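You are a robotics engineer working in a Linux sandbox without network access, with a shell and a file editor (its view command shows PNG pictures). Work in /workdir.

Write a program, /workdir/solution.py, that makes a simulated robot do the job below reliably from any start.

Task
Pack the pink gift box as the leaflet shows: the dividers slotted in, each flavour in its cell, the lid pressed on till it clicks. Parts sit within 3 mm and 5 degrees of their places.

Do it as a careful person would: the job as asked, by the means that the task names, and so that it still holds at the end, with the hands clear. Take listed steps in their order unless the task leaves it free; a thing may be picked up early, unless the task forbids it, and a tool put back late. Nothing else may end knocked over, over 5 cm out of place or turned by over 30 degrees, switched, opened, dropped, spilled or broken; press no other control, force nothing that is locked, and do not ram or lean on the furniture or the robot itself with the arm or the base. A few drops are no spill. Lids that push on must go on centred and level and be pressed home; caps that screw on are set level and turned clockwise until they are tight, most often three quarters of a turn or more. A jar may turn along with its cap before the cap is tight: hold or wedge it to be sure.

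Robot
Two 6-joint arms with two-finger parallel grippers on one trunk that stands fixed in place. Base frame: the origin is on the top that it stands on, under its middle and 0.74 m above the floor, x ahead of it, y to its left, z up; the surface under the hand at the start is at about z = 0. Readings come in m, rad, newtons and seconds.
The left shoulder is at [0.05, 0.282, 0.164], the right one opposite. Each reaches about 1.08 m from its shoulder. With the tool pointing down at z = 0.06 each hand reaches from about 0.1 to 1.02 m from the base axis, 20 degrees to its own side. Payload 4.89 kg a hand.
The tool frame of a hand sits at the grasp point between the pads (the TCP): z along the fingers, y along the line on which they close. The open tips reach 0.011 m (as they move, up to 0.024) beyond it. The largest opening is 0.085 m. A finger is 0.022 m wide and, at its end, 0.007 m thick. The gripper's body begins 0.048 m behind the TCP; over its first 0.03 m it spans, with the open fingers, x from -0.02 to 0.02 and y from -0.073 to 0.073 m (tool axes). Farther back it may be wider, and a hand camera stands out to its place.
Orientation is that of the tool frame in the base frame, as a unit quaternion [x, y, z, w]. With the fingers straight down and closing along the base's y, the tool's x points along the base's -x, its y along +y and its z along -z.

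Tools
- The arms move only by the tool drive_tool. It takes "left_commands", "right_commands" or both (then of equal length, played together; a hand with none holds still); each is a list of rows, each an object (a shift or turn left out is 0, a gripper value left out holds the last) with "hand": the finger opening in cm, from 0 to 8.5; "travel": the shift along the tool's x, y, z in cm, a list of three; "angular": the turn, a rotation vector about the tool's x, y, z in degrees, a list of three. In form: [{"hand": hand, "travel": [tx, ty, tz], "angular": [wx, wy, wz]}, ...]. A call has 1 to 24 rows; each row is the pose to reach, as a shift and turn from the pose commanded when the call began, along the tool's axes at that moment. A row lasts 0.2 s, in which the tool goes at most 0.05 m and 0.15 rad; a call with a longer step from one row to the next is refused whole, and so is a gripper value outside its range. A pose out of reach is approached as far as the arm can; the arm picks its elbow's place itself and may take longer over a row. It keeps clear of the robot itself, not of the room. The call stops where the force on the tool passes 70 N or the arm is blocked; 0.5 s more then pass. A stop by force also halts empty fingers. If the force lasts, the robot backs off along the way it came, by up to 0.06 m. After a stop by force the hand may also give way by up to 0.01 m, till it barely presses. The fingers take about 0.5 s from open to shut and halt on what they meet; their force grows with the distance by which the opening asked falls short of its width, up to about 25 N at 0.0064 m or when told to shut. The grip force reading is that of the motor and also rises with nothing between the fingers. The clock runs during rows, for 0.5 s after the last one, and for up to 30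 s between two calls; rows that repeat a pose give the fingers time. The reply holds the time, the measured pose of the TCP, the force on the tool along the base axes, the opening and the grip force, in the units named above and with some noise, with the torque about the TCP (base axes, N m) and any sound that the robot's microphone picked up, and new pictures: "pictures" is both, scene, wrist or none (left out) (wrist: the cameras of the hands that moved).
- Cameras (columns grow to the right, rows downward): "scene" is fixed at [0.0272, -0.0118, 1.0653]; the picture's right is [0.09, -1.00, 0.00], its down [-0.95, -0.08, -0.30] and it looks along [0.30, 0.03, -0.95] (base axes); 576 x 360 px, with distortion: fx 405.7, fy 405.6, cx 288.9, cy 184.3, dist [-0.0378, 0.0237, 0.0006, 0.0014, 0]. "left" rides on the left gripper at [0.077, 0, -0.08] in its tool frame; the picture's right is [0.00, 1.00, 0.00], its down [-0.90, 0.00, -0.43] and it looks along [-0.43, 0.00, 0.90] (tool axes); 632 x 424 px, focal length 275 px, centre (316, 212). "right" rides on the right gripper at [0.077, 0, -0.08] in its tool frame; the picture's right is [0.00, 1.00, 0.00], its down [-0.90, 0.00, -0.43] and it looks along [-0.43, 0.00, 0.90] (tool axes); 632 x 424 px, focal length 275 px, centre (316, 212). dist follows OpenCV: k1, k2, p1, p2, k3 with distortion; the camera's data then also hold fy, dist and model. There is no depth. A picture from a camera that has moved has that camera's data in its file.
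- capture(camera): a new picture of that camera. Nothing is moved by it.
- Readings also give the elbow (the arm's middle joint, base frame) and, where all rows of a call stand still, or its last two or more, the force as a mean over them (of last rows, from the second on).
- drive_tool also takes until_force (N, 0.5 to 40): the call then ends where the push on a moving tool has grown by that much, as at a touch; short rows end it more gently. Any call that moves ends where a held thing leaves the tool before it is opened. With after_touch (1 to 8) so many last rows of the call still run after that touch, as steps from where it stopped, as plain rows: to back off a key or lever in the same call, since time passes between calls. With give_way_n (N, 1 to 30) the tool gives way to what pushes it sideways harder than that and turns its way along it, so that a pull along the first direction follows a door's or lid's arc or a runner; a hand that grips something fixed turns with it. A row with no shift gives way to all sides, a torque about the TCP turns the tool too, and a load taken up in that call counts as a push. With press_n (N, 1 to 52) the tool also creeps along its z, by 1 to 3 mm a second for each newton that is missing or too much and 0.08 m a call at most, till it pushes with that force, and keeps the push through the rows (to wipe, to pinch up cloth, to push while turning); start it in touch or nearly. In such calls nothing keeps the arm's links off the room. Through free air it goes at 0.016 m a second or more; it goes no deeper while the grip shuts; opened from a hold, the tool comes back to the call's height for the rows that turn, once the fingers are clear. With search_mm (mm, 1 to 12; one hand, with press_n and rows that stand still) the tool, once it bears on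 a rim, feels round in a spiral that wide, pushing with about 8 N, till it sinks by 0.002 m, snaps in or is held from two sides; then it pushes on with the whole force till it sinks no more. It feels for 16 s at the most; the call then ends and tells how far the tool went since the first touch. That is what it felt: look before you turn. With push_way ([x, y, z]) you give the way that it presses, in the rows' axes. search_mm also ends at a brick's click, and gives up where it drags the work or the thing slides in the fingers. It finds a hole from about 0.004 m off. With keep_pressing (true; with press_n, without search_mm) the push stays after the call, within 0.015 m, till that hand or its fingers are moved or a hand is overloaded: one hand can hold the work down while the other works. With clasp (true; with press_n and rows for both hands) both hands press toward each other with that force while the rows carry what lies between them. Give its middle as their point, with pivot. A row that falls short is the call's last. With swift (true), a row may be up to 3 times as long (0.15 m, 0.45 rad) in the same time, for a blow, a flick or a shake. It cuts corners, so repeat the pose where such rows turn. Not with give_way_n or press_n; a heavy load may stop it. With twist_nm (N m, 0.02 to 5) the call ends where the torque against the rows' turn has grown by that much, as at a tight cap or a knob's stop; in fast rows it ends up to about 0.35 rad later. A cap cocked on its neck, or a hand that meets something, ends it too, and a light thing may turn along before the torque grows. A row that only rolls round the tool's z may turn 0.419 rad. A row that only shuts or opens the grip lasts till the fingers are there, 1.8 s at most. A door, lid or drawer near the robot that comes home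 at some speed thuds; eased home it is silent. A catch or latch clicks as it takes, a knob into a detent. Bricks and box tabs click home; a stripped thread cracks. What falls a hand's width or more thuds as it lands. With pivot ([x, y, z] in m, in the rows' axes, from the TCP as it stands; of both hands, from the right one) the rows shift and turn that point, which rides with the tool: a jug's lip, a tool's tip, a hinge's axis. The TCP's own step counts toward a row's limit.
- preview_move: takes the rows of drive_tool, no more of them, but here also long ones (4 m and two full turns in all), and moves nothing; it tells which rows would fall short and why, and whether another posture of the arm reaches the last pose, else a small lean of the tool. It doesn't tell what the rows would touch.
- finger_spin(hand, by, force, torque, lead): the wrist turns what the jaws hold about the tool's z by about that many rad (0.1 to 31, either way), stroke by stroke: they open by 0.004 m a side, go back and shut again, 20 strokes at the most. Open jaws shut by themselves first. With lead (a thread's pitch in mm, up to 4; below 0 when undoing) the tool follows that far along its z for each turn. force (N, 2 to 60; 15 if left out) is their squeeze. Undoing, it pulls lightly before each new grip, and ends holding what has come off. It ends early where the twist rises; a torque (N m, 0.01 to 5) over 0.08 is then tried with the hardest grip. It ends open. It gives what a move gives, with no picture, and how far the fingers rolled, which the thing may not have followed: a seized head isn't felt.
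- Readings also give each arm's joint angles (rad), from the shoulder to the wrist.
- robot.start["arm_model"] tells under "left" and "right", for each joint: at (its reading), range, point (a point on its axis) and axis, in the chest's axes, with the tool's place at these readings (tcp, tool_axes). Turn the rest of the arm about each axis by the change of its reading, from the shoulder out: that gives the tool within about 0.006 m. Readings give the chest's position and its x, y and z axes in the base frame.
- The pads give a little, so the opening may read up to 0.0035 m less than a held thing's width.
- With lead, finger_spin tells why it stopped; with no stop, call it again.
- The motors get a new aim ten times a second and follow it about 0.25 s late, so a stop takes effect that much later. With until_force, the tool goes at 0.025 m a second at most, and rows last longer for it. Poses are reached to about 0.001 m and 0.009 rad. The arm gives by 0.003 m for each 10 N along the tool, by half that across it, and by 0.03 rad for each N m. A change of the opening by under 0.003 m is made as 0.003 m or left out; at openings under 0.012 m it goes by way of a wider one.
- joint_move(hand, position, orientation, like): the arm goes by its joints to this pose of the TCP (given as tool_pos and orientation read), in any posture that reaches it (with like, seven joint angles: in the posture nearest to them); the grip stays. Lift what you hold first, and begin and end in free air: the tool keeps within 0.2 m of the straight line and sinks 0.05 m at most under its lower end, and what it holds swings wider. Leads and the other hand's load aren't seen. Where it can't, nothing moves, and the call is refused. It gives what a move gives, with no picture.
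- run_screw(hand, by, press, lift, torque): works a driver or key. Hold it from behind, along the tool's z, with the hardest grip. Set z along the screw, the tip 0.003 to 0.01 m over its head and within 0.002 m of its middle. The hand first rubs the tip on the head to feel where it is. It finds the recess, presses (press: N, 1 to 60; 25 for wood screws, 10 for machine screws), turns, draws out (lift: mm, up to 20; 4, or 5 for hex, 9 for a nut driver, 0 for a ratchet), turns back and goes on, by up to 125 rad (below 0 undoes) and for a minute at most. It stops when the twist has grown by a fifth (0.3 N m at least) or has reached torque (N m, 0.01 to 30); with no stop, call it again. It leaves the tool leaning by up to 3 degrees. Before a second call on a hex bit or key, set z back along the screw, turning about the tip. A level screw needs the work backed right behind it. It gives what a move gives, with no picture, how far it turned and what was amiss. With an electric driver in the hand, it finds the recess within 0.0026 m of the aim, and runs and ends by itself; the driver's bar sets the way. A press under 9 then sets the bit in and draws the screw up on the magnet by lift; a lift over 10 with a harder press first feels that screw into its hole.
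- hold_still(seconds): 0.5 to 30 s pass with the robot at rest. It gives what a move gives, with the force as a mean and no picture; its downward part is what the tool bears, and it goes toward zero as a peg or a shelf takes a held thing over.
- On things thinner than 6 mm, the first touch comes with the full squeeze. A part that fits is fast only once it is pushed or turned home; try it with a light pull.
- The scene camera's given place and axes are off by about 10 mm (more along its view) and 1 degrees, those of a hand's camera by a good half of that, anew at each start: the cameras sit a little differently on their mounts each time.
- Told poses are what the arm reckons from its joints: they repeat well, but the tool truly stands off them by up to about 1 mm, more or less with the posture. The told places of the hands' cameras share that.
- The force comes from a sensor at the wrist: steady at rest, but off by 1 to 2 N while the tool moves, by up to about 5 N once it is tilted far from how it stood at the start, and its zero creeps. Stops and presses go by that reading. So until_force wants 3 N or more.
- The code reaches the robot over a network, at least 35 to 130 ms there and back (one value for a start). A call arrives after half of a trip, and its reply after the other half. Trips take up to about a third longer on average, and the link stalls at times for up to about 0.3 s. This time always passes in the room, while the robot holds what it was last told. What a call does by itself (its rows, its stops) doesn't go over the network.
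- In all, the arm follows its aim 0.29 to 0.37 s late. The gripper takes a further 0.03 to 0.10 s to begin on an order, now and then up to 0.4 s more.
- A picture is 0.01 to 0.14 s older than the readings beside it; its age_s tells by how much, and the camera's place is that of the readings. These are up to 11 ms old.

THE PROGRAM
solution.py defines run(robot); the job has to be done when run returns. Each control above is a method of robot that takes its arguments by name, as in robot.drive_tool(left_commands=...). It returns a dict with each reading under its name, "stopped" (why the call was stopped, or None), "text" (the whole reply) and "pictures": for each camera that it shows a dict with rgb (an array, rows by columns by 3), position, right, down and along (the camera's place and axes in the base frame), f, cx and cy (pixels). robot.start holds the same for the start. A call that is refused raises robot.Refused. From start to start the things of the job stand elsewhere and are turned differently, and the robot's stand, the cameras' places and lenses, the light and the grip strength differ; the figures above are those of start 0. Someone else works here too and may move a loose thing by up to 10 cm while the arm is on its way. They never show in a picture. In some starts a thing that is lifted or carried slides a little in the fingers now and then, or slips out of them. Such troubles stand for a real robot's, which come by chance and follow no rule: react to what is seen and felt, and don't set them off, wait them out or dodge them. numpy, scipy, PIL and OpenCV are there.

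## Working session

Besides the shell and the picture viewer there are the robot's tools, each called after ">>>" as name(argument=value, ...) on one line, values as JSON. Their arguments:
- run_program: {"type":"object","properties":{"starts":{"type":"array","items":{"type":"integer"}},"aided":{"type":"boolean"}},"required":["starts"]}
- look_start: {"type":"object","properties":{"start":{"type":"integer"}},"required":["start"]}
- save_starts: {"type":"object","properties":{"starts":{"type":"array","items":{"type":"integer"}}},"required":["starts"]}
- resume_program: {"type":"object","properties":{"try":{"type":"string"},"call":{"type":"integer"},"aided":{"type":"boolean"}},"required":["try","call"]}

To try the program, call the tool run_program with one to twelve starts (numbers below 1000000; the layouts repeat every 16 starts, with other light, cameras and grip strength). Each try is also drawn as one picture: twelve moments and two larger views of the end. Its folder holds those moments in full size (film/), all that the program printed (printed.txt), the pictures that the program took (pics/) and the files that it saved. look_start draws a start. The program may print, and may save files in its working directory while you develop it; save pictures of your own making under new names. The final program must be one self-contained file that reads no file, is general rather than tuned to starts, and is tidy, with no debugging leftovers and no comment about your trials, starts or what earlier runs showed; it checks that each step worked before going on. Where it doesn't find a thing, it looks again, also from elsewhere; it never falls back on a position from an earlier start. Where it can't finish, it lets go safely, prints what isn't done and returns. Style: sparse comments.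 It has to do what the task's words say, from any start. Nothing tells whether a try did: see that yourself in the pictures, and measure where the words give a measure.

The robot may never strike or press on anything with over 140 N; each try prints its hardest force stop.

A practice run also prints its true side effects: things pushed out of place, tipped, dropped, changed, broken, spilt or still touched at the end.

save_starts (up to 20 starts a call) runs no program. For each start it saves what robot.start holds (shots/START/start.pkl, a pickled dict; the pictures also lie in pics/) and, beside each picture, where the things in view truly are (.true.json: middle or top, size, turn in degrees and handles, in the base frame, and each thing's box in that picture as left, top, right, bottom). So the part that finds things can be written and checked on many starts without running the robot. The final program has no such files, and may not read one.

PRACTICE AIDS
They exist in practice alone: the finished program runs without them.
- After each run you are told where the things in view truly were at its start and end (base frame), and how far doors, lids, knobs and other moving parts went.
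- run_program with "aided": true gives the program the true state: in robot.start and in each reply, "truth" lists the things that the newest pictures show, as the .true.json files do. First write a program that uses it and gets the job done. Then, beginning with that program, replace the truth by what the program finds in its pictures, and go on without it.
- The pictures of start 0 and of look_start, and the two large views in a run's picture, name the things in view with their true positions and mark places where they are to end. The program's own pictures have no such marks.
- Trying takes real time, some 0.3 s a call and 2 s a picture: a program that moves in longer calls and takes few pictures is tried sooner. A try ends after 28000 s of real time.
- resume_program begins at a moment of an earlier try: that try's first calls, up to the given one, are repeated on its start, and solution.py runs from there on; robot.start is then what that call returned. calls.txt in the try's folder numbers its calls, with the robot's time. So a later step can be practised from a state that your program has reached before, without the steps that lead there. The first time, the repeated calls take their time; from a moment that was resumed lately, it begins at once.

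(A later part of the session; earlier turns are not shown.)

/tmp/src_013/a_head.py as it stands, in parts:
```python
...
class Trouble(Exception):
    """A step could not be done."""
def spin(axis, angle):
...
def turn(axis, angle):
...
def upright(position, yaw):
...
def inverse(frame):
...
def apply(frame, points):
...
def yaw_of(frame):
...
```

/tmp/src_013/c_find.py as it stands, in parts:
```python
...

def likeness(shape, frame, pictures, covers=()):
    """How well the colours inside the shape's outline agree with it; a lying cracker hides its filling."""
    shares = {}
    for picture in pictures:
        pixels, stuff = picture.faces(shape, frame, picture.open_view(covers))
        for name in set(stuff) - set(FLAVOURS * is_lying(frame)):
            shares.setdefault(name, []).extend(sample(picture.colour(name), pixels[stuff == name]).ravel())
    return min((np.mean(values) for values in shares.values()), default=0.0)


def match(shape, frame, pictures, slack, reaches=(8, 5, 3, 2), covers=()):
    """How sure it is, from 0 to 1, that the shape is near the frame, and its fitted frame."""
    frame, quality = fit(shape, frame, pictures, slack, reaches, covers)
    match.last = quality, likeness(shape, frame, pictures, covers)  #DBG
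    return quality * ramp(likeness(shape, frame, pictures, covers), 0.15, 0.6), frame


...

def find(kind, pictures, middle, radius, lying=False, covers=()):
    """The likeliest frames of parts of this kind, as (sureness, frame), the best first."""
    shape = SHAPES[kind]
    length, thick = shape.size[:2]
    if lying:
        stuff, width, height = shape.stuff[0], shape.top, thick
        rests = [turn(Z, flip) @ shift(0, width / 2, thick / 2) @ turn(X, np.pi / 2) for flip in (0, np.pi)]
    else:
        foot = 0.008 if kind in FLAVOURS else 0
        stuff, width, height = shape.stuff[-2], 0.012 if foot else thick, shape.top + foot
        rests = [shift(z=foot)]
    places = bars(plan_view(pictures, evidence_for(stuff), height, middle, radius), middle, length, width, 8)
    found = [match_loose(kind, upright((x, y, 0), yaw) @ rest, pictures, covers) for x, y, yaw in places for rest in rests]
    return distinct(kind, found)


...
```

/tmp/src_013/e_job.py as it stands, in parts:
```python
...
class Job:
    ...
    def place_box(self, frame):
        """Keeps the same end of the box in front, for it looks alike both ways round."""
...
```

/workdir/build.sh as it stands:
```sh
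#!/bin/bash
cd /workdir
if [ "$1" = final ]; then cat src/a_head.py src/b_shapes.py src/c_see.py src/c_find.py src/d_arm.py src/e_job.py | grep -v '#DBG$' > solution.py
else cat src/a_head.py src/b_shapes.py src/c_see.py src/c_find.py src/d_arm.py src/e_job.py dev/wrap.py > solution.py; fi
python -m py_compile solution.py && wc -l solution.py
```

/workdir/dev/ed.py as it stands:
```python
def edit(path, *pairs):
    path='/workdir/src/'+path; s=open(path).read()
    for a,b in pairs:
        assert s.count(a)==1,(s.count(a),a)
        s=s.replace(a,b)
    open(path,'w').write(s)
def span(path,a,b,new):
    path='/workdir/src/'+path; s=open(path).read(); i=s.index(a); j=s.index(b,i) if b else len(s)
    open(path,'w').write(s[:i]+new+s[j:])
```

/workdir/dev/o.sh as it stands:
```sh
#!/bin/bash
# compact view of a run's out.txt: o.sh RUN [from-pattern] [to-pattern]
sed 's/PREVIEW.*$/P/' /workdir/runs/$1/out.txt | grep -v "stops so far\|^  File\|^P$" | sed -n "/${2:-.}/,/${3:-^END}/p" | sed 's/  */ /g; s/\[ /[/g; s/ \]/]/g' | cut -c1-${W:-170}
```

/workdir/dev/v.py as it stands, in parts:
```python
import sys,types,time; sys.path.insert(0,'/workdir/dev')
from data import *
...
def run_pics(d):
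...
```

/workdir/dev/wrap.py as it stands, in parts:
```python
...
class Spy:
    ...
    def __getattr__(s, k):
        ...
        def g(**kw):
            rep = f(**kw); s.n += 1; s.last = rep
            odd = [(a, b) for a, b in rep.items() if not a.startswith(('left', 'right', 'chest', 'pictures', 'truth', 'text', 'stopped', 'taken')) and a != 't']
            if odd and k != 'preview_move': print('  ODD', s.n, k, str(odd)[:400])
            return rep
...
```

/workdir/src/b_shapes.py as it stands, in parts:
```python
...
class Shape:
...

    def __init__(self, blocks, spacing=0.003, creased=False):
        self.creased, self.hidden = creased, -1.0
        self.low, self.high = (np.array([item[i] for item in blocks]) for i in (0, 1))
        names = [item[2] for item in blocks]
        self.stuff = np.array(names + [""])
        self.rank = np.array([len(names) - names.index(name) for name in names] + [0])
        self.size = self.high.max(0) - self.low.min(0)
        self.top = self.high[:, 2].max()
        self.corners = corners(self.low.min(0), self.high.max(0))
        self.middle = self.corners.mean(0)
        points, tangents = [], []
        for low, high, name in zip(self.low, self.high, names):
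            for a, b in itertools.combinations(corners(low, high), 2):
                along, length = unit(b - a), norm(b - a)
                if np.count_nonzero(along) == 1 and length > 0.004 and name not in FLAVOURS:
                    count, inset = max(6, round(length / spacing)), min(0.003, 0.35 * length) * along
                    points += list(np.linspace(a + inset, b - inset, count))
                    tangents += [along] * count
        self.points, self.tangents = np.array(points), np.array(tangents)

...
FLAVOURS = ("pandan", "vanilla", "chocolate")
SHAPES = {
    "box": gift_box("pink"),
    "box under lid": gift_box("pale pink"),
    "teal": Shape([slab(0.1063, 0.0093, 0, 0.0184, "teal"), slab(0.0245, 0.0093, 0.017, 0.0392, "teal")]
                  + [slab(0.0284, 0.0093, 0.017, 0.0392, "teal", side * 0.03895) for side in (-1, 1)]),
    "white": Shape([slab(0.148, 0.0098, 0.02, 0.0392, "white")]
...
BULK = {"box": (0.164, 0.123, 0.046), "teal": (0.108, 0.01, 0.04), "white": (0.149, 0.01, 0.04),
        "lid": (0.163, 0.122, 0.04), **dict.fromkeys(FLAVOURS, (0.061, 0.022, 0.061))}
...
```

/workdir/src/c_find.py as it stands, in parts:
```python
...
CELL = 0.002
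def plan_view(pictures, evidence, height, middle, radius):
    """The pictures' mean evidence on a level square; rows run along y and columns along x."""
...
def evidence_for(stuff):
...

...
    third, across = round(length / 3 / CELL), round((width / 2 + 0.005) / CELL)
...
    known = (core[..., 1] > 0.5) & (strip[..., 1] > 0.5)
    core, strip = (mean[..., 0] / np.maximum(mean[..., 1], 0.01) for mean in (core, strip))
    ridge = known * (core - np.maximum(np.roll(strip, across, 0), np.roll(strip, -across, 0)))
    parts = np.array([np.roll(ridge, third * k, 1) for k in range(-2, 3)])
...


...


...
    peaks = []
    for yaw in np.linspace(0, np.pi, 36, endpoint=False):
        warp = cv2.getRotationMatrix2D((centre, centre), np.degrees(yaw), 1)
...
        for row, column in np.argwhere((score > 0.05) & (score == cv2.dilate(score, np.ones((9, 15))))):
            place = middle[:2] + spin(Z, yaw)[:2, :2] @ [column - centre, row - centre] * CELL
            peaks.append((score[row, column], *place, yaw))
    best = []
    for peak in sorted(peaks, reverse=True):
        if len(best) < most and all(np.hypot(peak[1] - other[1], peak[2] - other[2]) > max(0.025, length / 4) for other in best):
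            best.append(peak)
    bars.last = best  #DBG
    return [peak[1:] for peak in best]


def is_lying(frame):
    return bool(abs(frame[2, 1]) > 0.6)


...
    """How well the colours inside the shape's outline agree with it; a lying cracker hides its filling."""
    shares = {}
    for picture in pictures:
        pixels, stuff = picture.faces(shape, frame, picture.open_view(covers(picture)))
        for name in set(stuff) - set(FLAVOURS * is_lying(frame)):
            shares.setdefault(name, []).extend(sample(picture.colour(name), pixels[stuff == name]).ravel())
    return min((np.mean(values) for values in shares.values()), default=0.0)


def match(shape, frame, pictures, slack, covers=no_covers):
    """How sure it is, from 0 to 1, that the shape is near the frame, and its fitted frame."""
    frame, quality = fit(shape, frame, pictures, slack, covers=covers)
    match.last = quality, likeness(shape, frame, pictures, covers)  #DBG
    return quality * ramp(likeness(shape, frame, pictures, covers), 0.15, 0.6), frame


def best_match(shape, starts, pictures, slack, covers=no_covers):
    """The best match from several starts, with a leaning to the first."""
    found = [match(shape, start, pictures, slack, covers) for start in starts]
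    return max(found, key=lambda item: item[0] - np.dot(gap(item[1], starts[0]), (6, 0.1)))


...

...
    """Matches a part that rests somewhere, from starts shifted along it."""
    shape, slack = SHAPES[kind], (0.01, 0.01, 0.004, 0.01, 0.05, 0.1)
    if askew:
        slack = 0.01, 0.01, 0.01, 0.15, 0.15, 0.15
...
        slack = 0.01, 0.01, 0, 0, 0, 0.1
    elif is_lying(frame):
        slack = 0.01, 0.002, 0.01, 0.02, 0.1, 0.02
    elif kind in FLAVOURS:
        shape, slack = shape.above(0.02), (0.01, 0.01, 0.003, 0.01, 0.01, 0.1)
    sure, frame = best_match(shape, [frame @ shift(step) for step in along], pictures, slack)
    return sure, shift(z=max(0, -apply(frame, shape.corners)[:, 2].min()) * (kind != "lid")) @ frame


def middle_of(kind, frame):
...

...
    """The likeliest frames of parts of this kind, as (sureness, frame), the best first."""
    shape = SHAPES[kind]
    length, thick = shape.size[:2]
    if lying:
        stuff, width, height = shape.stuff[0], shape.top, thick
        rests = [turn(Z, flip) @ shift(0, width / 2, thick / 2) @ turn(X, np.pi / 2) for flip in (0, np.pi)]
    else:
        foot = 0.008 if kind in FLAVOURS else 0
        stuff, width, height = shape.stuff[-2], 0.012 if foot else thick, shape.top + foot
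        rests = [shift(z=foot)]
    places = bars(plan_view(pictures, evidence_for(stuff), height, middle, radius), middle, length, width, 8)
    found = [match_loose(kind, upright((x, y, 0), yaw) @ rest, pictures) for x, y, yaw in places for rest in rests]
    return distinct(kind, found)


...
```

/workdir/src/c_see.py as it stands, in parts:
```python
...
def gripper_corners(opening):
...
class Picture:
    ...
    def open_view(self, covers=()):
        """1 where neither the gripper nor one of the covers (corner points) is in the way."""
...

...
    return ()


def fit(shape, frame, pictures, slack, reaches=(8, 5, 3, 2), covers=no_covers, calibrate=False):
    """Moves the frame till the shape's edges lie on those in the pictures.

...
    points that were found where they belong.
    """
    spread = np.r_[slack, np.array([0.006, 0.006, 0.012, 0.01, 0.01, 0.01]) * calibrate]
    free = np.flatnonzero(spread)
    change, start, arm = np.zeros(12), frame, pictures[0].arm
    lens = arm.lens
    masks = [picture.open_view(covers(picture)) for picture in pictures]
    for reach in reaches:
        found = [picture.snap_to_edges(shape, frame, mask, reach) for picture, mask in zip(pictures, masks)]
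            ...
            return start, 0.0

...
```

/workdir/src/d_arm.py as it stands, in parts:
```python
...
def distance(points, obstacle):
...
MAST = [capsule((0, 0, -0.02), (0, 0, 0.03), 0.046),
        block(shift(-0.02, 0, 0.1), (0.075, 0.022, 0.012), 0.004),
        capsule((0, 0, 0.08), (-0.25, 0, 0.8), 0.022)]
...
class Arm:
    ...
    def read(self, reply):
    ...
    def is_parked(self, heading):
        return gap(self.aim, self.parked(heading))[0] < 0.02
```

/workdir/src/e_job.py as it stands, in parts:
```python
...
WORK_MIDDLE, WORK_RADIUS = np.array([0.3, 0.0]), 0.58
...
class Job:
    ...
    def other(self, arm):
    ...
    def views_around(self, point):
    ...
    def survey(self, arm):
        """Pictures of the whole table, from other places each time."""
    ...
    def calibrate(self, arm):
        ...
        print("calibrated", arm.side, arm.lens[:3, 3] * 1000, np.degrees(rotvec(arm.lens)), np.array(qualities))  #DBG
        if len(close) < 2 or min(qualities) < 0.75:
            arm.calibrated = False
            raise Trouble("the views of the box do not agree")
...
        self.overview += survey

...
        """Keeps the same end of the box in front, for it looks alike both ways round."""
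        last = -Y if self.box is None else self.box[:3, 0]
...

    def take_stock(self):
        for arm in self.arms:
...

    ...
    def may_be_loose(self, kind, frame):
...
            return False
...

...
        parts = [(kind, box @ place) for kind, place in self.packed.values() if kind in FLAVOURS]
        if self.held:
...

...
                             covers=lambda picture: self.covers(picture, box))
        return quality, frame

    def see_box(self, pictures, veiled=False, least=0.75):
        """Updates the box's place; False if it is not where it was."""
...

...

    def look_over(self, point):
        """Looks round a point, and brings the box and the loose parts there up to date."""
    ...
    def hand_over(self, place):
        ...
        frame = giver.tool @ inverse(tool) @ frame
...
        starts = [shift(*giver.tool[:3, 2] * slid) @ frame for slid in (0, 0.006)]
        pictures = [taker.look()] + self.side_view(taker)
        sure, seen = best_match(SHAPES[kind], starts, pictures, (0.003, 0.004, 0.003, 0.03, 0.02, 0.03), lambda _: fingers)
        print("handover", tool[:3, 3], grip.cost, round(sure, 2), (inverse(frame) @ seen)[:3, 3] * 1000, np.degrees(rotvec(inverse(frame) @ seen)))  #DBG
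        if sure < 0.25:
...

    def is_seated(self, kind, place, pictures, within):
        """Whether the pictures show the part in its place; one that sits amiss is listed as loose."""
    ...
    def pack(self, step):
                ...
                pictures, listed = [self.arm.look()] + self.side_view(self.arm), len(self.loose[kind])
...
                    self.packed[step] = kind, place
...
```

View /tmp/a.png

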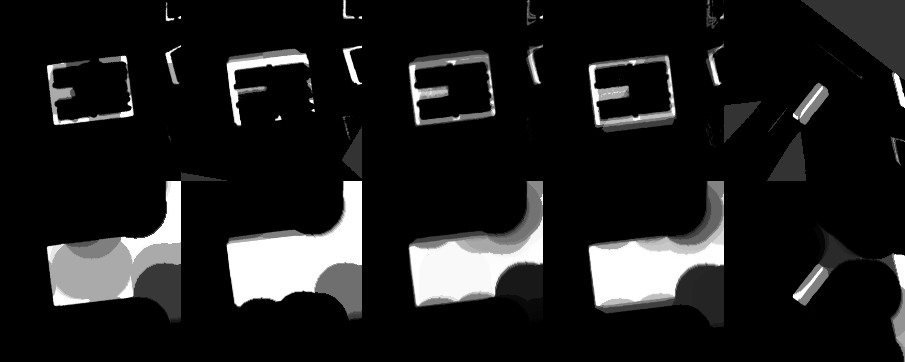

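```bash
cd /workdir; cat > /tmp/e2.py <<'E'
import sys; sys.path.insert(0,'/workdir/dev')
from ed import *
span('c_find.py','def bars(','def is_lying','''def bar_score(view, length, width):
    """How well a solid bar along the columns stands out at each cell; the view holds evidence and where it is known."""
    third, across = round(length / 3 / CELL), round((width / 2 + 0.005) / CELL)
    core, strip = (cv2.blur(view, (third | 1, rows | 1)) for rows in (round(0.7 * width / CELL), 3))
    known = (core[..., 1] > 0.5) & (strip[..., 1] > 0.5)
    core, strip = (mean[..., 0] / np.maximum(mean[..., 1], 0.01) for mean in (core, strip))
    ridge = known * (core - np.maximum(np.roll(strip, across, 0), np.roll(strip, -across, 0)))
    parts = np.array([np.roll(ridge, third * k, 1) for k in range(-2, 3)])
    return (parts[1:4].min(0) + parts[1:4].mean(0) - np.maximum(parts[::4].max(0), 0)) / 2


def rim_score(view, length, width):
    steps = np.abs(np.arange(-50, 51) * CELL)
    beyond = np.maximum(steps - length / 2, steps[:, None] - width / 2)
    rim, around = np.abs(beyond + 0.007) < 0.004, np.abs(beyond - 0.011) < 0.004
    return cv2.filter2D(view[..., 0], -1, (rim / rim.sum() - around / around.sum()).astype(np.float32))


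def bars(plan, middle, length, width, most, scoring=bar_score):
    """The places (x, y, yaw) where the plan view best shows an oblong of this size."""
    view, centre = np.dstack([np.nan_to_num(plan), np.isfinite(plan)]).astype(np.float32), (len(plan) - 1) / 2
    peaks = []
    for yaw in np.linspace(0, np.pi, 36, endpoint=False):
        warp = cv2.getRotationMatrix2D((centre, centre), np.degrees(yaw), 1)
        score = scoring(cv2.warpAffine(view, warp, plan.shape), length, width)
        for row, column in np.argwhere((score > 0.05) & (score == cv2.dilate(score, np.ones((9, 15))))):
            place = middle[:2] + spin(Z, yaw)[:2, :2] @ [column - centre, row - centre] * CELL
            peaks.append((score[row, column], *place, yaw))
    best = []
    for peak in sorted(peaks, reverse=True):
        if len(best) < most and all(np.hypot(peak[1] - other[1], peak[2] - other[2]) > max(0.025, length / 4) for other in best):
            best.append(peak)
    bars.last = best  #DBG
    return [peak[1:] for peak in best]


''')
edit('c_find.py',('''def find(kind, pictures, middle, radius, lying=False, covers=()):''','''def find(kind, pictures, middle, radius, lying=False):'''),
("@ rest, pictures, covers=covers) for x","@ rest, pictures) for x"),
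("def match_loose(kind, frame, pictures, along=(0,), covers=(), askew=False):","def match_loose(kind, frame, pictures, along=(0,), askew=False):"),
("for step in along], pictures, slack, covers)","for step in along], pictures, slack)"),
('''    elif kind not in ("teal", "white", *FLAVOURS):''','''    elif kind == "lid":'''))
J='e_job.py'
span(J,'    def see_box(','    def look_over','''    def match_box(self, box, pictures, veiled=False, reaches=(8, 5, 3, 2)):
        frame, quality = fit(SHAPES["box under lid" if veiled else "box"], box, pictures, (0.01, 0.01, 0, 0, 0, 0.1), reaches,
                             lambda picture: self.covers(picture, box))
        return quality, frame

    def see_box(self, pictures, veiled=False, least=0.75):
        """Updates the box's place; False if it is not where it was."""
        sure, box = self.match_box(self.box, pictures, veiled)
        print("box", round(sure, 2), (box - self.box)[:2, 3] * 1000, np.degrees(yaw_of(inverse(self.box) @ box)).round(2))  #DBG
        if sure > least:
            self.box = box
        return sure > least

    def seek_box(self):
        for attempt in range(4):
            pictures = self.survey(self.arm) if attempt else self.views_around(self.box[:3, 3])
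            plan = plan_view(pictures, evidence_for("pink"), 0.04, WORK_MIDDLE, WORK_RADIUS)
            starts = [upright((x, y, 0), yaw) for x, y, yaw in bars(plan, WORK_MIDDLE, *BULK["box"][:2], 5, rim_score)]
            found = [self.match_box(self.facing(start), pictures) for start in starts if self.may_be_loose("box", start)]
            sure, box = max(found, key=lambda item: item[0], default=(0, None))
            print("sought box", sure, box is not None and box[:2, 3])  #DBG
            if sure > 0.6:
                self.box = box
                return
        raise Trouble("the box was not found")

''')
span(J,'    def place_box(','    def take_stock','''    def facing(self, frame):
        """Keeps the same end of the box in front, for it looks alike both ways round."""
        last = -Y if self.box is None else self.box[:3, 0]
        return frame if frame[:3, 0] @ last > 0 else frame @ turn(Z, np.pi)

''')
edit(J,("        self.place_box(box)\n","        self.box = self.facing(box)\n"),
('''    def covers(self, picture):
        parts = [(kind, self.box @ place)''','''    def covers(self, picture, box):
        """The corners of what hides the box."""
        parts = [(kind, box @ place)'''),
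('''        if any(distance(middle_of(kind, frame), obstacle) < 0.012 for obstacle in self.leaflet + MAST):''',
 '''        if frame[0, 3] < -0.04 or any(distance(middle_of(kind, frame), obstacle) < 0.012 for obstacle in self.leaflet + MAST):'''),
('''        covers = [apply(giver.tool, solid) for solid in gripper_corners(giver.opening)]
''','''        fingers = [apply(giver.tool, solid) for solid in gripper_corners(giver.opening)]
'''),("0.03, 0.02, 0.03), covers)","0.03, 0.02, 0.03), lambda _: fingers)"),
('''                self.see_box(pictures, kind == "lid")
                if self.is_seated(kind, place, pictures):''','''                self.see_box(pictures, kind == "lid", 0.45)
                if self.is_seated(kind, place, pictures, 0.006 if kind == "lid" else 0.0035):'''),
("pictures, within=0.003):","pictures, within):"),
("def match_box(self, box, pictures, veiled=False, reaches=(8, 5, 3, 2)):","def match_box(self, box, pictures, veiled=False):"),
('''(0.01, 0.01, 0, 0, 0, 0.1), reaches,
                             lambda picture''','''(0.01, 0.01, 0, 0, 0, 0.1),
                             covers=lambda picture'''))
edit('c_see.py',("reaches=(8, 5, 3, 2, 2), covers=(), calibrate=False","reaches=(8, 5, 3, 2), covers=no_covers, calibrate=False"),
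("masks = [picture.open_view(covers) for","masks = [picture.open_view(covers(picture)) for"),
("def fit(shape,","def no_covers(picture):\n    return ()\n\n\ndef fit(shape,"),
('''slack holds the expected error along and about the frame's axes. With calibrate the camera's mount is
    solved too. Returns the frame and the share of visible edge points that were found where they belong.''',
'''slack holds the expected error along and about the frame's axes; covers gives what hides the shape in a
    picture. With calibrate the camera's mount is solved too. Returns the frame and the share of visible edge
    points that were found where they belong.'''))
edit('c_find.py',("def likeness(shape, frame, pictures, covers=()):","def likeness(shape, frame, pictures, covers=no_covers):"),
("picture.open_view(covers))","picture.open_view(covers(picture)))"),
("reaches=(8, 5, 3, 2), covers=()):","covers=no_covers):"),("slack, reaches, covers)","slack, covers=covers)"),
("    if shape.hollow:\n        return quality, frame\n",""),("pictures, slack, covers=()):","pictures, slack, covers=no_covers):"),
("match(shape, start, pictures, slack, covers=covers)","match(shape, start, pictures, slack, covers)"))
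edit('b_shapes.py',("creased=False, hollow=False):\n        self.creased, self.hollow, self.hidden = creased, hollow, -1.0","creased=False):\n        self.creased, self.hidden = creased, -1.0"),
 (", hollow=True)",")"))
E
python /tmp/e2.py && ./build.sh; cd dev; cat > k2.py <<'E'
from v import *
P=run_pics('013_start11')
for Q in (P[68:71],P[72:75],P[75:79],P[79:83],P[4:8],P[83:86]):
    j=Job.__new__(Job); l=Q[0].log; j.packed=l['packed']; j.held=l['held']; j.box=l['box'] if l['box'] is not None else np.eye(4); j.leaflet=l['leaflet']; j.arm=None
    j.views_around=lambda p:Q; j.survey=lambda a:Q
    t=time.time()
    try: j.seek_box()
    except Trouble as e: print(e)
    print(np.round([b[0] for b in bars.last],2),time.time()-t)
E
python k2.py
```

```text
1542 solution.py
sought box 0.9273304156888976 [0.37 0.02]
[0.51 0.31 0.24 0.24 0.23] 1.0959289073944092
sought box 0.7936230354664636 [0.37 0.02]
[0.51 0.31 0.23 0.23 0.22] 0.9918043613433838
sought box 0.8812954803989507 [0.37 0.02]
[0.54 0.26 0.25 0.25 0.23] 1.1731500625610352
sought box 0.9731234728635619 [0.37 0.02]
[0.61 0.28 0.27 0.22 0.21] 1.1577582359313965
sought box 0.9994759436711723 [0.37 0.02]
[0.97 0.38 0.19 0.18 0.13] 1.2270705699920654
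sought box 0.9090861495130695 [0.37 0.02]
[0.57 0.28 0.27 0.24 0.19] 1.1561787128448486
```

```bash
cd /workdir; python -m pyflakes solution.py 2>/dev/null | head
```

```text
(no output)
```

>>> run_program(starts=[10,13,8,3], aided=true)

```text
start 10: the program ran to its end; ended at 111 s after 70 calls; force stops 0; side effects: gift short is still touched; picture: runs/014_start10/film.png
truly, at the start (base frame, m): pink gift box middle [0.119, 0.159, 0.023], turned 109.0 degrees; short teal divider middle [0.107, -0.051, 0.02], turned -142.0 degrees; long white divider middle [0.303, 0.15, 0.02], turned 157.0 degrees; long white divider middle [0.434, 0.147, 0.02], turned -117.0 degrees; pandan filled cracker middle [0.411, 0.424, 0.039], turned -96.0 degrees; vanilla filled cracker middle [0.469, 0.418, 0.039], turned -96.0 degrees; chocolate filled cracker middle [0.354, 0.431, 0.039], turned -96.0 degrees; pandan filled cracker middle [0.401, 0.329, 0.039], turned -96.0 degrees; vanilla filled cracker middle [0.458, 0.323, 0.039], turned -96.0 degrees; chocolate filled cracker middle [0.343, 0.335, 0.039], turned -96.0 degrees; clear gift box lid middle [0.426, -0.045, 0.032], turned 93.0 degrees; gift box leaflet middle [0.614, 0.174, 0.133], turned -90.0 degrees; cracker rack middle [0.406, 0.377, 0.012], turned -96.0 degrees; divider rack middle [0.275, -0.045, 0.01], turned -90.0 degrees; drink middle [0.395, -0.265, 0.02], turned -90.0 degrees
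truly, at the end (base frame, m): pink gift box middle [0.119, 0.159, 0.023], turned 109.0 degrees; short teal divider middle [0.111, -0.048, 0.115], turned -142.0 degrees; long white divider middle [0.303, 0.15, 0.02], turned 157.0 degrees; long white divider middle [0.434, 0.147, 0.02], turned -117.0 degrees; pandan filled cracker middle [0.411, 0.424, 0.039], turned -96.0 degrees; vanilla filled cracker middle [0.469, 0.418, 0.039], turned -96.0 degrees; chocolate filled cracker middle [0.354, 0.431, 0.039], turned -96.0 degrees; pandan filled cracker middle [0.401, 0.329, 0.039], turned -96.0 degrees; vanilla filled cracker middle [0.458, 0.323, 0.039], turned -96.0 degrees; chocolate filled cracker middle [0.343, 0.335, 0.039], turned -96.0 degrees; clear gift box lid middle [0.426, -0.045, 0.032], turned 93.0 degrees; divider rack middle [0.275, -0.045, 0.01], turned -90.0 degrees; doughnut middle [0.265, -0.27, 0.011], turned -90.0 degrees; drink middle [0.395, -0.265, 0.02], turned -90.0 degrees
truly, parts that move: snack box left lid wing turns from 90 (shut) to 0 (open) degrees: 0 at the start, 0 to 0 on the way, 0 at the end; snack box tuck flap turns from 90 (shut) to 0 (open) degrees: 0 at the start, 0 to 0 on the way, 0 at the end; snack box lid turns from 90 (shut) to 0 (open) degrees: 0 at the start, 0 to 0 on the way, 0 at the end; snack box left wall top turns from 90 (shut) to 0 (open) degrees: 90 at the start, 90 to 90 on the way, 90 at the end; snack box left outer wall turns from 90 (shut) to 0 (open) degrees: 89.6 at the start, 89.6 to 89.6 on the way, 89.6 at the end
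                   ~~~~~~~~~~~~~~~~~~~~~^^^^^^^^^^^^^^^^^^^^^^^^^^^^^^^^^^^^^^
TypeError: slice indices must be integers or None or have an __index__ method
END cpu 17 real 120

start 13: the program ran to its end; ended at 249 s after 158 calls; force stops 0; side effects: gift short is still touched; picture: runs/014_start13/film.png
truly, at the start (base frame, m): pink gift box middle [0.136, -0.061, 0.023], turned -95.0 degrees; short teal divider middle [0.157, -0.269, 0.025], turned 25.0 degrees; long white divider middle [0.369, -0.135, 0.02], turned 156.0 degrees; long white divider middle [0.386, -0.021, 0.02], turned -130.0 degrees; pandan filled cracker middle [0.268, 0.208, 0.039], turned -97.0 degrees; vanilla filled cracker middle [0.326, 0.201, 0.039], turned -97.0 degrees; chocolate filled cracker middle [0.211, 0.215, 0.039], turned -97.0 degrees; pandan filled cracker middle [0.257, 0.113, 0.039], turned -97.0 degrees; vanilla filled cracker middle [0.314, 0.106, 0.039], turned -97.0 degrees; chocolate filled cracker middle [0.199, 0.12, 0.039], turned -97.0 degrees; clear gift box lid middle [0.425, -0.277, 0.032], turned -98.0 degrees; gift box leaflet middle [0.615, -0.103, 0.133], turned -89.0 degrees; drink middle [0.395, -0.515, 0.02], turned -90.0 degrees; divider rack middle [0.251, -0.292, 0.01], turned -75.0 degrees
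truly, at the end (base frame, m): pink gift box middle [0.136, -0.061, 0.023], turned -95.0 degrees; short teal divider middle [0.154, -0.269, 0.12], turned 25.0 degrees; long white divider middle [0.369, -0.135, 0.02], turned 156.0 degrees; long white divider middle [0.386, -0.021, 0.02], turned -130.0 degrees; pandan filled cracker middle [0.268, 0.208, 0.039], turned -97.0 degrees; vanilla filled cracker middle [0.326, 0.201, 0.039], turned -97.0 degrees; chocolate filled cracker middle [0.211, 0.215, 0.039], turned -97.0 degrees; pandan filled cracker middle [0.257, 0.113, 0.039], turned -97.0 degrees; vanilla filled cracker middle [0.314, 0.106, 0.039], turned -97.0 degrees; chocolate filled cracker middle [0.199, 0.12, 0.039], turned -97.0 degrees; clear gift box lid middle [0.425, -0.277, 0.032], turned -98.0 degrees; divider rack middle [0.251, -0.292, 0.01], turned -75.0 degrees; doughnut middle [0.265, -0.52, 0.011], turned -90.0 degrees; drink middle [0.395, -0.515, 0.02], turned -90.0 degrees; cupcake middle [0.26, -0.61, 0.019], turned -90.0 degrees; snack box left wall top middle [0.305, -0.686, 0.071], turned to 90.0 degrees (shut 90.0, open 0.0)
truly, parts that move: snack box right wall top turns from 90 (shut) to 0 (open) degrees: 90 at the start, 90 to 90 on the way, 90 at the end; snack box left lid wing turns from 90 (shut) to 0 (open) degrees: 0 at the start, 0 to 0 on the way, 0 at the end; snack box right inner wall turns from 90 (shut) to 0 (open) degrees: 90 at the start, 90 to 90 on the way, 90 at the end; snack box front wall turns from 90 (shut) to 0 (open) degrees: 90 at the start, 90 to 90 on the way, 90 at the end; snack box left wall top turns from 90 (shut) to 0 (open) degrees: 90 at the start, 90 to 90 on the way, 90 at the end
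                   ~~~~~~~~~~~~~~~~~~~~~^^^^^^^^^^^^^^^^^^^^^^^^^^^^^^^^^^^^^^
TypeError: slice indices must be integers or None or have an __index__ method
END cpu 25 real 246

start 8: the program ran to its end; ended at 105 s after 70 calls; force stops 0; side effects: gift short is still touched; picture: runs/014_start8/film.png
truly, at the start (base frame, m): pink gift box middle [0.416, 0.01, 0.023], turned -8.0 degrees; short teal divider middle [0.191, 0.035, 0.02], turned -65.0 degrees; long white divider middle [0.28, -0.03, 0.02], turned -78.0 degrees; pandan filled cracker middle [0.236, 0.276, 0.039], turned -67.0 degrees; vanilla filled cracker middle [0.29, 0.299, 0.039], turned -67.0 degrees; chocolate filled cracker middle [0.183, 0.254, 0.039], turned -67.0 degrees; pandan filled cracker middle [0.274, 0.188, 0.039], turned -67.0 degrees; vanilla filled cracker middle [0.327, 0.211, 0.039], turned -67.0 degrees; chocolate filled cracker middle [0.22, 0.165, 0.039], turned -67.0 degrees; clear gift box lid middle [0.43, -0.27, 0.032], turned -83.0 degrees; gift box leaflet middle [0.624, -0.02, 0.133], turned -90.0 degrees
truly, at the end (base frame, m): pink gift box middle [0.416, 0.01, 0.023], turned -8.0 degrees; short teal divider middle [0.19, 0.035, 0.115], turned -65.0 degrees; long white divider middle [0.28, -0.03, 0.02], turned -78.0 degrees; long white divider middle [0.194, -0.121, 0.025], turned -77.0 degrees; pandan filled cracker middle [0.236, 0.276, 0.039], turned -67.0 degrees; vanilla filled cracker middle [0.29, 0.299, 0.039], turned -67.0 degrees; chocolate filled cracker middle [0.183, 0.254, 0.039], turned -67.0 degrees; pandan filled cracker middle [0.274, 0.188, 0.039], turned -67.0 degrees; vanilla filled cracker middle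 [0.327, 0.211, 0.039], turned -67.0 degrees; chocolate filled cracker middle [0.22, 0.165, 0.039], turned -67.0 degrees; clear gift box lid middle [0.43, -0.27, 0.032], turned -83.0 degrees; cracker rack middle [0.255, 0.232, 0.012], turned -67.0 degrees; divider rack middle [0.251, -0.254, 0.01], turned -83.0 degrees; gift box leaflet middle [0.624, -0.02, 0.133], turned -90.0 degrees
truly, parts that move: snack box tuck flap turns from 90 (shut) to 0 (open) degrees: 0 at the start, 0 to 0 on the way, 0 at the end; snack box lid turns from 90 (shut) to 0 (open) degrees: 0 at the start, 0 to 0 on the way, 0 at the end; snack box right lid wing turns from 90 (shut) to 0 (open) degrees: 0 at the start, 0 to 0 on the way, 0 at the end; snack box left lid wing turns from 90 (shut) to 0 (open) degrees: 0 at the start, 0 to 0 on the way, 0 at the end; snack box back wall turns from 90 (shut) to 0 (open) degrees: 90 at the start, 90 to 90 on the way, 90 at the end; snack box right wall top turns from 90 (shut) to 0 (open) degrees: 90 at the start, 90 to 90 on the way, 90 at the end
                   ~~~~~~~~~~~~~~~~~~~~~^^^^^^^^^^^^^^^^^^^^^^^^^^^^^^^^^^^^^^
TypeError: slice indices must be integers or None or have an __index__ method
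END cpu 17 real 113

start 3: the program ran to its end; ended at 107 s after 70 calls; force stops 0; side effects: gift short is still touched; picture: runs/014_start3/film.png
truly, at the start (base frame, m): pink gift box middle [0.282, 0.068, 0.023], turned 5.0 degrees; short teal divider middle [0.364, -0.072, 0.02], turned 151.0 degrees; long white divider middle [0.095, 0.086, 0.02], turned -75.0 degrees; long white divider middle [0.043, -0.18, 0.02], turned -58.0 degrees; pandan filled cracker middle [0.295, 0.31, 0.039], turned -94.0 degrees; vanilla filled cracker middle [0.353, 0.306, 0.039], turned -94.0 degrees; chocolate filled cracker middle [0.237, 0.315, 0.039], turned -94.0 degrees; pandan filled cracker middle [0.288, 0.215, 0.039], turned -94.0 degrees; vanilla filled cracker middle [0.346, 0.211, 0.039], turned -94.0 degrees; chocolate filled cracker middle [0.23, 0.219, 0.039], turned -94.0 degrees; clear gift box lid middle [0.452, -0.279, 0.032], turned -169.0 degrees; gift box leaflet middle [0.574, 0.03, 0.133], turned -90.0 degrees; cracker rack middle [0.291, 0.263, 0.012], turned -94.0 degrees
truly, at the end (base frame, m): pink gift box middle [0.282, 0.068, 0.023], turned 5.0 degrees; short teal divider middle [0.363, -0.071, 0.114], turned 151.0 degrees; long white divider middle [0.095, 0.086, 0.02], turned -75.0 degrees; long white divider middle [0.043, -0.18, 0.02], turned -58.0 degrees; pandan filled cracker middle [0.295, 0.31, 0.039], turned -94.0 degrees; vanilla filled cracker middle [0.353, 0.306, 0.039], turned -94.0 degrees; chocolate filled cracker middle [0.237, 0.315, 0.039], turned -94.0 degrees; pandan filled cracker middle [0.288, 0.215, 0.039], turned -94.0 degrees; vanilla filled cracker middle [0.346, 0.211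, 0.039], turned -94.0 degrees; chocolate filled cracker middle [0.23, 0.219, 0.039], turned -94.0 degrees; clear gift box lid middle [0.452, -0.279, 0.032], turned -169.0 degrees; divider rack middle [0.225, -0.195, 0.01], turned -90.0 degrees; gift box leaflet middle [0.574, 0.03, 0.133], turned -90.0 degrees; drink middle [0.345, -0.415, 0.02], turned -90.0 degrees; cracker rack middle [0.291, 0.263, 0.012], turned -94.0 degrees; doughnut middle [0.215, -0.42, 0.011], turned -90.0 degrees
truly, parts that move: snack box tuck flap turns from 90 (shut) to 0 (open) degrees: 0 at the start, 0 to 0 on the way, 0 at the end; snack box right lid wing turns from 90 (shut) to 0 (open) degrees: 0 at the start, 0 to 0 on the way, 0 at the end; snack box lid turns from 90 (shut) to 0 (open) degrees: 0 at the start, 0 to 0 on the way, 0 at the end; snack box left lid wing turns from 90 (shut) to 0 (open) degrees: 0 at the start, 0 to 0 on the way, 0 at the end; snack box back wall turns from 90 (shut) to 0 (open) degrees: 90 at the start, 90 to 90 on the way, 90 at the end
                   ~~~~~~~~~~~~~~~~~~~~~^^^^^^^^^^^^^^^^^^^^^^^^^^^^^^^^^^^^^^
TypeError: slice indices must be integers or None or have an __index__ method
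END cpu 17 real 119
```

```bash
cd /workdir; sed -i 's/return gap(self.aim, self.parked(heading))\[0\] < 0.02/return bool(gap(self.aim, self.parked(heading))[0] < 0.02)/' src/d_arm.py; ./build.sh; dev/o.sh 014_start13 | grep -v '^noted [pvcl]' | head -24; grep PREVIEW runs/014_start13/out.txt | sed 's/.*PREVIEW//; s/row [0-9, ]*//g' | cut -c1-90 | sed 's/short by.*//' | sort | uniq -c;  dev/o.sh 014_start10 | grep -v '^noted [pvcl]' | head -20
```

```text
1542 solution.py
 ODD 1 drive_tool [('head pan, tilt', [-0.22, 1.044])]
 ODD 2 drive_tool [('head pan, tilt', [-0.22, 1.044])]
 ODD 4 drive_tool [('head pan, tilt', [-0.22, 1.044])]
 ODD 6 drive_tool [('head pan, tilt', [-0.22, 1.044])]
[0/7] ODD 9 drive_tool [('head pan, tilt', [-0.22, 1.044])]
[1/10] ODD 12 drive_tool [('head pan, tilt', [-0.22, 1.044])]
[2/13] ODD 15 drive_tool [('head pan, tilt', [-0.22, 1.044])]
[3/16] rough box [0.14 -0.06] 0.99
rough box [0.12 -0.04] 0.49
rough box [0.14 -0.06] 0.99
rough box [0.17 -0.02] 0.02
rough box [0.11 -0.08] 0.51
leaflet (array([0.52, -0.04, -0.]), 0.2691868689887486) (88, 51, 117)
 ODD 18 drive_tool [('head pan, tilt', [-0.22, 1.044])]
[4/19] ODD 21 drive_tool [('head pan, tilt', [-0.22, 1.044])]
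[5/22] ODD 24 drive_tool [('head pan, tilt', [-0.22, 1.044])]
[6/25] ODD 27 drive_tool [('head pan, tilt', [-0.22, 1.044])]
[7/28] calibrated left [-0.9 4.87 8.62] [0.36 0.34 0.35] [1. 0.84 1. 1.]
 ODD 30 drive_tool [('head pan, tilt', [-0.22, 1.044])]
 ODD 31 drive_tool [('head pan, tilt', [-0.22, 1.044])]
 ODD 33 drive_tool [('head pan, tilt', [-0.22, 1.044])]
[8/34] ODD 36 drive_tool [('head pan, tilt', [-0.22, 1.044])]
[9/37] ODD 39 drive_tool [('head pan, tilt', [-0.22, 1.044])]
[10/40] ODD 42 drive_tool [('head pan, tilt', [-0.22, 1.044])]
[0/7] [1/10] [2/13] [3/16] rough box [0.81 0.34] 0.57
rough box [0.12 0.16] 0.97
rough box [0.12 0.16] 0.97
rough box [0.12 0.09] 0.04
rough box [0.75 0.3] 0.11
leaflet (array([0.52, 0.03, 0.]), 0.07235486895199156) (77, 49, 119)
[4/19] [5/22] [6/25] [7/28] calibrated left [-9.2 2.42 2.07] [0.64 0.08 0.19] [1. 0.94 1. 1.]
[8/34] [9/37] [10/40] [11/43] rough box [0.12 0.16] 0.94
rough box [0.14 0.11] 0.35
rough box [0.11 0.13] 0.66
rough box [0.1 0.21] 0.45
rough box [0.14 0.23] 0.02
rough box [0.12 0.16] 0.94
leaflet (array([0.51, 0.08, 0.]), 0.18618875809273527) (452, 280, 885)
[12/47] [13/50] [14/53] [15/56] calibrated right [3.38 -1.29 -7.62] [0.01 -0.21 0.61] [1. 1. 0.92 1.]
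noted teal [(0.88, [0.107, -0.052, 0.0], '')]
noted white [(0.92, [0.304, 0.149, 0.001], ''), (0.86, [0.435, 0.146, 0.001], ''), (0.5, [0.732, 0.427, 0.001], ''), (0.34, [0.85, 0.208, 0.006], 'lying'), (0.26, [0.726,
== teal
plan teal right 0.9 0.006 0.0313 [106.68 -51.58 0.17]
[16/62] [17/65] close 0.98 [-0.45 0.02 0.33] [0.63 0.52 0.11] [107.06 -51.32 0.5]
```

```bash
cd /workdir; sed -i "s/'stopped', 'taken'))/'stopped', 'taken', 'head'))/" dev/wrap.py; ./build.sh; sed -i 's/ *ODD [0-9]* drive_tool \[(.head pan.*$//' runs/014_start13/out.txt;  dev/o.sh 014_start13 | grep -v '^noted [pvcl]\|^rough\|^$' | tr '\n' '|' | cut -c1-2500; echo; grep -h PREVIEW runs/014_start*/out.txt | cut -c1-150 | head -5
```

```text
1542 solution.py
[0/7]|[1/10]|[2/13]|[3/16] rough box [0.14 -0.06] 0.99|leaflet (array([0.52, -0.04, -0.]), 0.2691868689887486) (88, 51, 117)|[4/19]|[5/22]|[6/25]|[7/28] calibrated left [-0.9 4.87 8.62] [0.36 0.34 0.35] [1. 0.84 1. 1.]|[8/34]|[9/37]|[10/40]|[11/43] rough box [0.13 -0.06] 0.97|leaflet (array([0.52, -0.07, -0.]), 0.3372412426091386) (440, 261, 701)|[12/47]|[13/50]|[14/53]|[15/56] calibrated right [-0.41 -5. 6.44] [0.8 -0.37 0.1] [1. 1. 0.69 1.]|right camera: the views of the box do not agree|[16/62]|[17/65]|[18/68]|[19/71] rough box [0.13 -0.06] 0.96|leaflet (array([0.52, -0.08, 0.]), 0.3576229641991755) (354, 195, 580)|[20/74]|[21/77]|[22/80]|[23/83] calibrated right [-0.14 -5.3 6.38] [0.76 -0.43 0.12] [1. 1. 0.67 1.]|right camera: the views of the box do not agree|[24/89]|[25/92]|[26/95]|[27/98] rough box [0.13 -0.06] 0.96|leaflet (array([0.51, -0.07, 0.]), 0.33275750993834075) (368, 224, 580)|[28/102]|[29/105]|[30/108]|[31/111] calibrated right [-0.5 -5.07 6.42] [0.77 -0.34 0.] [1. 1. 0.7 1.]|right camera: the views of the box do not agree|[32/117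]|[33/121]|[34/124]|[35/127] rough box [0.13 -0.06] 0.99|leaflet (array([0.51, -0.06, -0.]), 0.3114200908971798) (329, 174, 483)|[36/131]|[37/134]|[38/137]|[39/140] calibrated right [-0.31 -4.97 6.38] [0.81 -0.39 0.19] [1. 1. 0.82 1.]|noted teal [(0.94, [0.158, -0.269, 0.006], '')]|noted white [(0.92, [0.369, -0.136, 0.0], ''), (0.88, [0.386, -0.022, 0.0], ''), (0.5, [0.764, -0.248, 0.002], ''), (0.37, [-0.032, 0.2, 0.002], ''), (0.25, [0.086, -0.53|== teal|plan teal left 2.65 0.0 0.0313 [158.22 -268.59 5.79]|[40/150]|[41/153] close 0.93 [-1.02 -0.55 0.01] [-1.07 0.87 0.1] [158.91 -267.67 5.88]|gripped 0.0099 43.5 [-0.74 0.74 -0.07]|Traceback (most recent call last):| try: _run(Spy(robot))| ~~~~^^^^^^^^^^^^| job.pack_all()| ~~~~~~~~~~~~^^| self.pack(step)| ~~~~~~~~~^^^^^^| self.set_in(place)| ~~~~~~~~~~~^^^^^^^| if self.feel_in(self.bring(place)) and (self.held[0] != "lid" or self.press_home()):| ~~~~~~~~~~^^^^^^^| turned = self.hover(place)| for heading in (NEAR_PARK, FAR_PARK)[self.other(arm).is_parked(FAR_PARK):]:| ~~~~~~~~~~~~~~~~~~~~~^^^^^^^^^^^^^^^^^^^^^^^^^^^^^^^^^^^^^^|TypeError: slice indices must be integers or None or have an __index__ method|END cpu 25 real 246|
```

```bash
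cd /workdir; sed -i 's/if len(close) < 2 or min(qualities) < 0.75:/if len(close) < 2 or min(qualities) < 0.55 or np.mean(qualities) < 0.8:/' src/e_job.py; sed -i '/print("rough box"/d' src/e_job.py; ./build.sh; cat > dev/res.py <<'E'
"""res.py RUN...: one compact line per event of interest"""
import sys,re,glob
for d in sorted(sum((glob.glob('/workdir/runs/'+a+'*') for a in sys.argv[1:]),[])):
    try: L=open(d+'/out.txt').read().split('\n')
    except Exception: print(d,'no out'); continue
    out=[];taps=prev=0
    def flush():
        global taps,prev
        if taps>1: out.append(f'taps{taps-1}')
        if prev: out.append(f'P{prev}')
        taps=prev=0
    for l in L:
        l=re.sub(r'(\[\d+/\d+\] *)+',lambda m:m.group(0).split()[-1]+' ',l); at=(re.findall(r'\[(\d+/\d+)\]',l) or [''])[0]; l=re.sub(r'\[\d+/\d+\] *','',l).strip()
        if at: last=at
        if l.startswith('=='): flush(); out.append('|'+l[3:7])
        elif l.startswith('in '): taps+=1
        elif l.startswith('PREVIEW'): prev+=1
        elif l.startswith('plan'): w=l.split(); out.append(w[2][0].upper()+('f' if w[3]=='2.65' else '')+('e' if float(w[4])>=0.1 else ''))
        elif l.startswith(('seated',)):
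            q=float(l.split()[2]); flush()
            if q<0.6: out.append(f'seat{q}')
        elif l.startswith('held'):
            if float(l.split()[1])<0.65: out.append('held'+l.split()[1])
        elif l.startswith('box'):
            if float(l.split()[1])<0.8: out.append('box'+l.split()[1])
        elif l.startswith('close'):
            if float(l.split()[1])<0.65: out.append('close'+l.split()[1])
        elif l.startswith('lid ') :
            if 'snap' in l and 'snap' not in out[-1]: out.append('snap@'+re.findall(r'\[(.*?)\]',l)[1].split()[-1])
        elif l.startswith(('noted','gripped','leaflet','calibrated','handover')) or not l or 'heard' in l and 'snap' in l: pass
        elif l.startswith(('File','~','self.','job.','return','try')): pass
        else: out.append(f'<{last} '+re.sub(r' +',' ',l)[:70]+'>')
    flush(); print(d.split('/')[-1],' '.join(out))
E
```

```text
1541 solution.py
```

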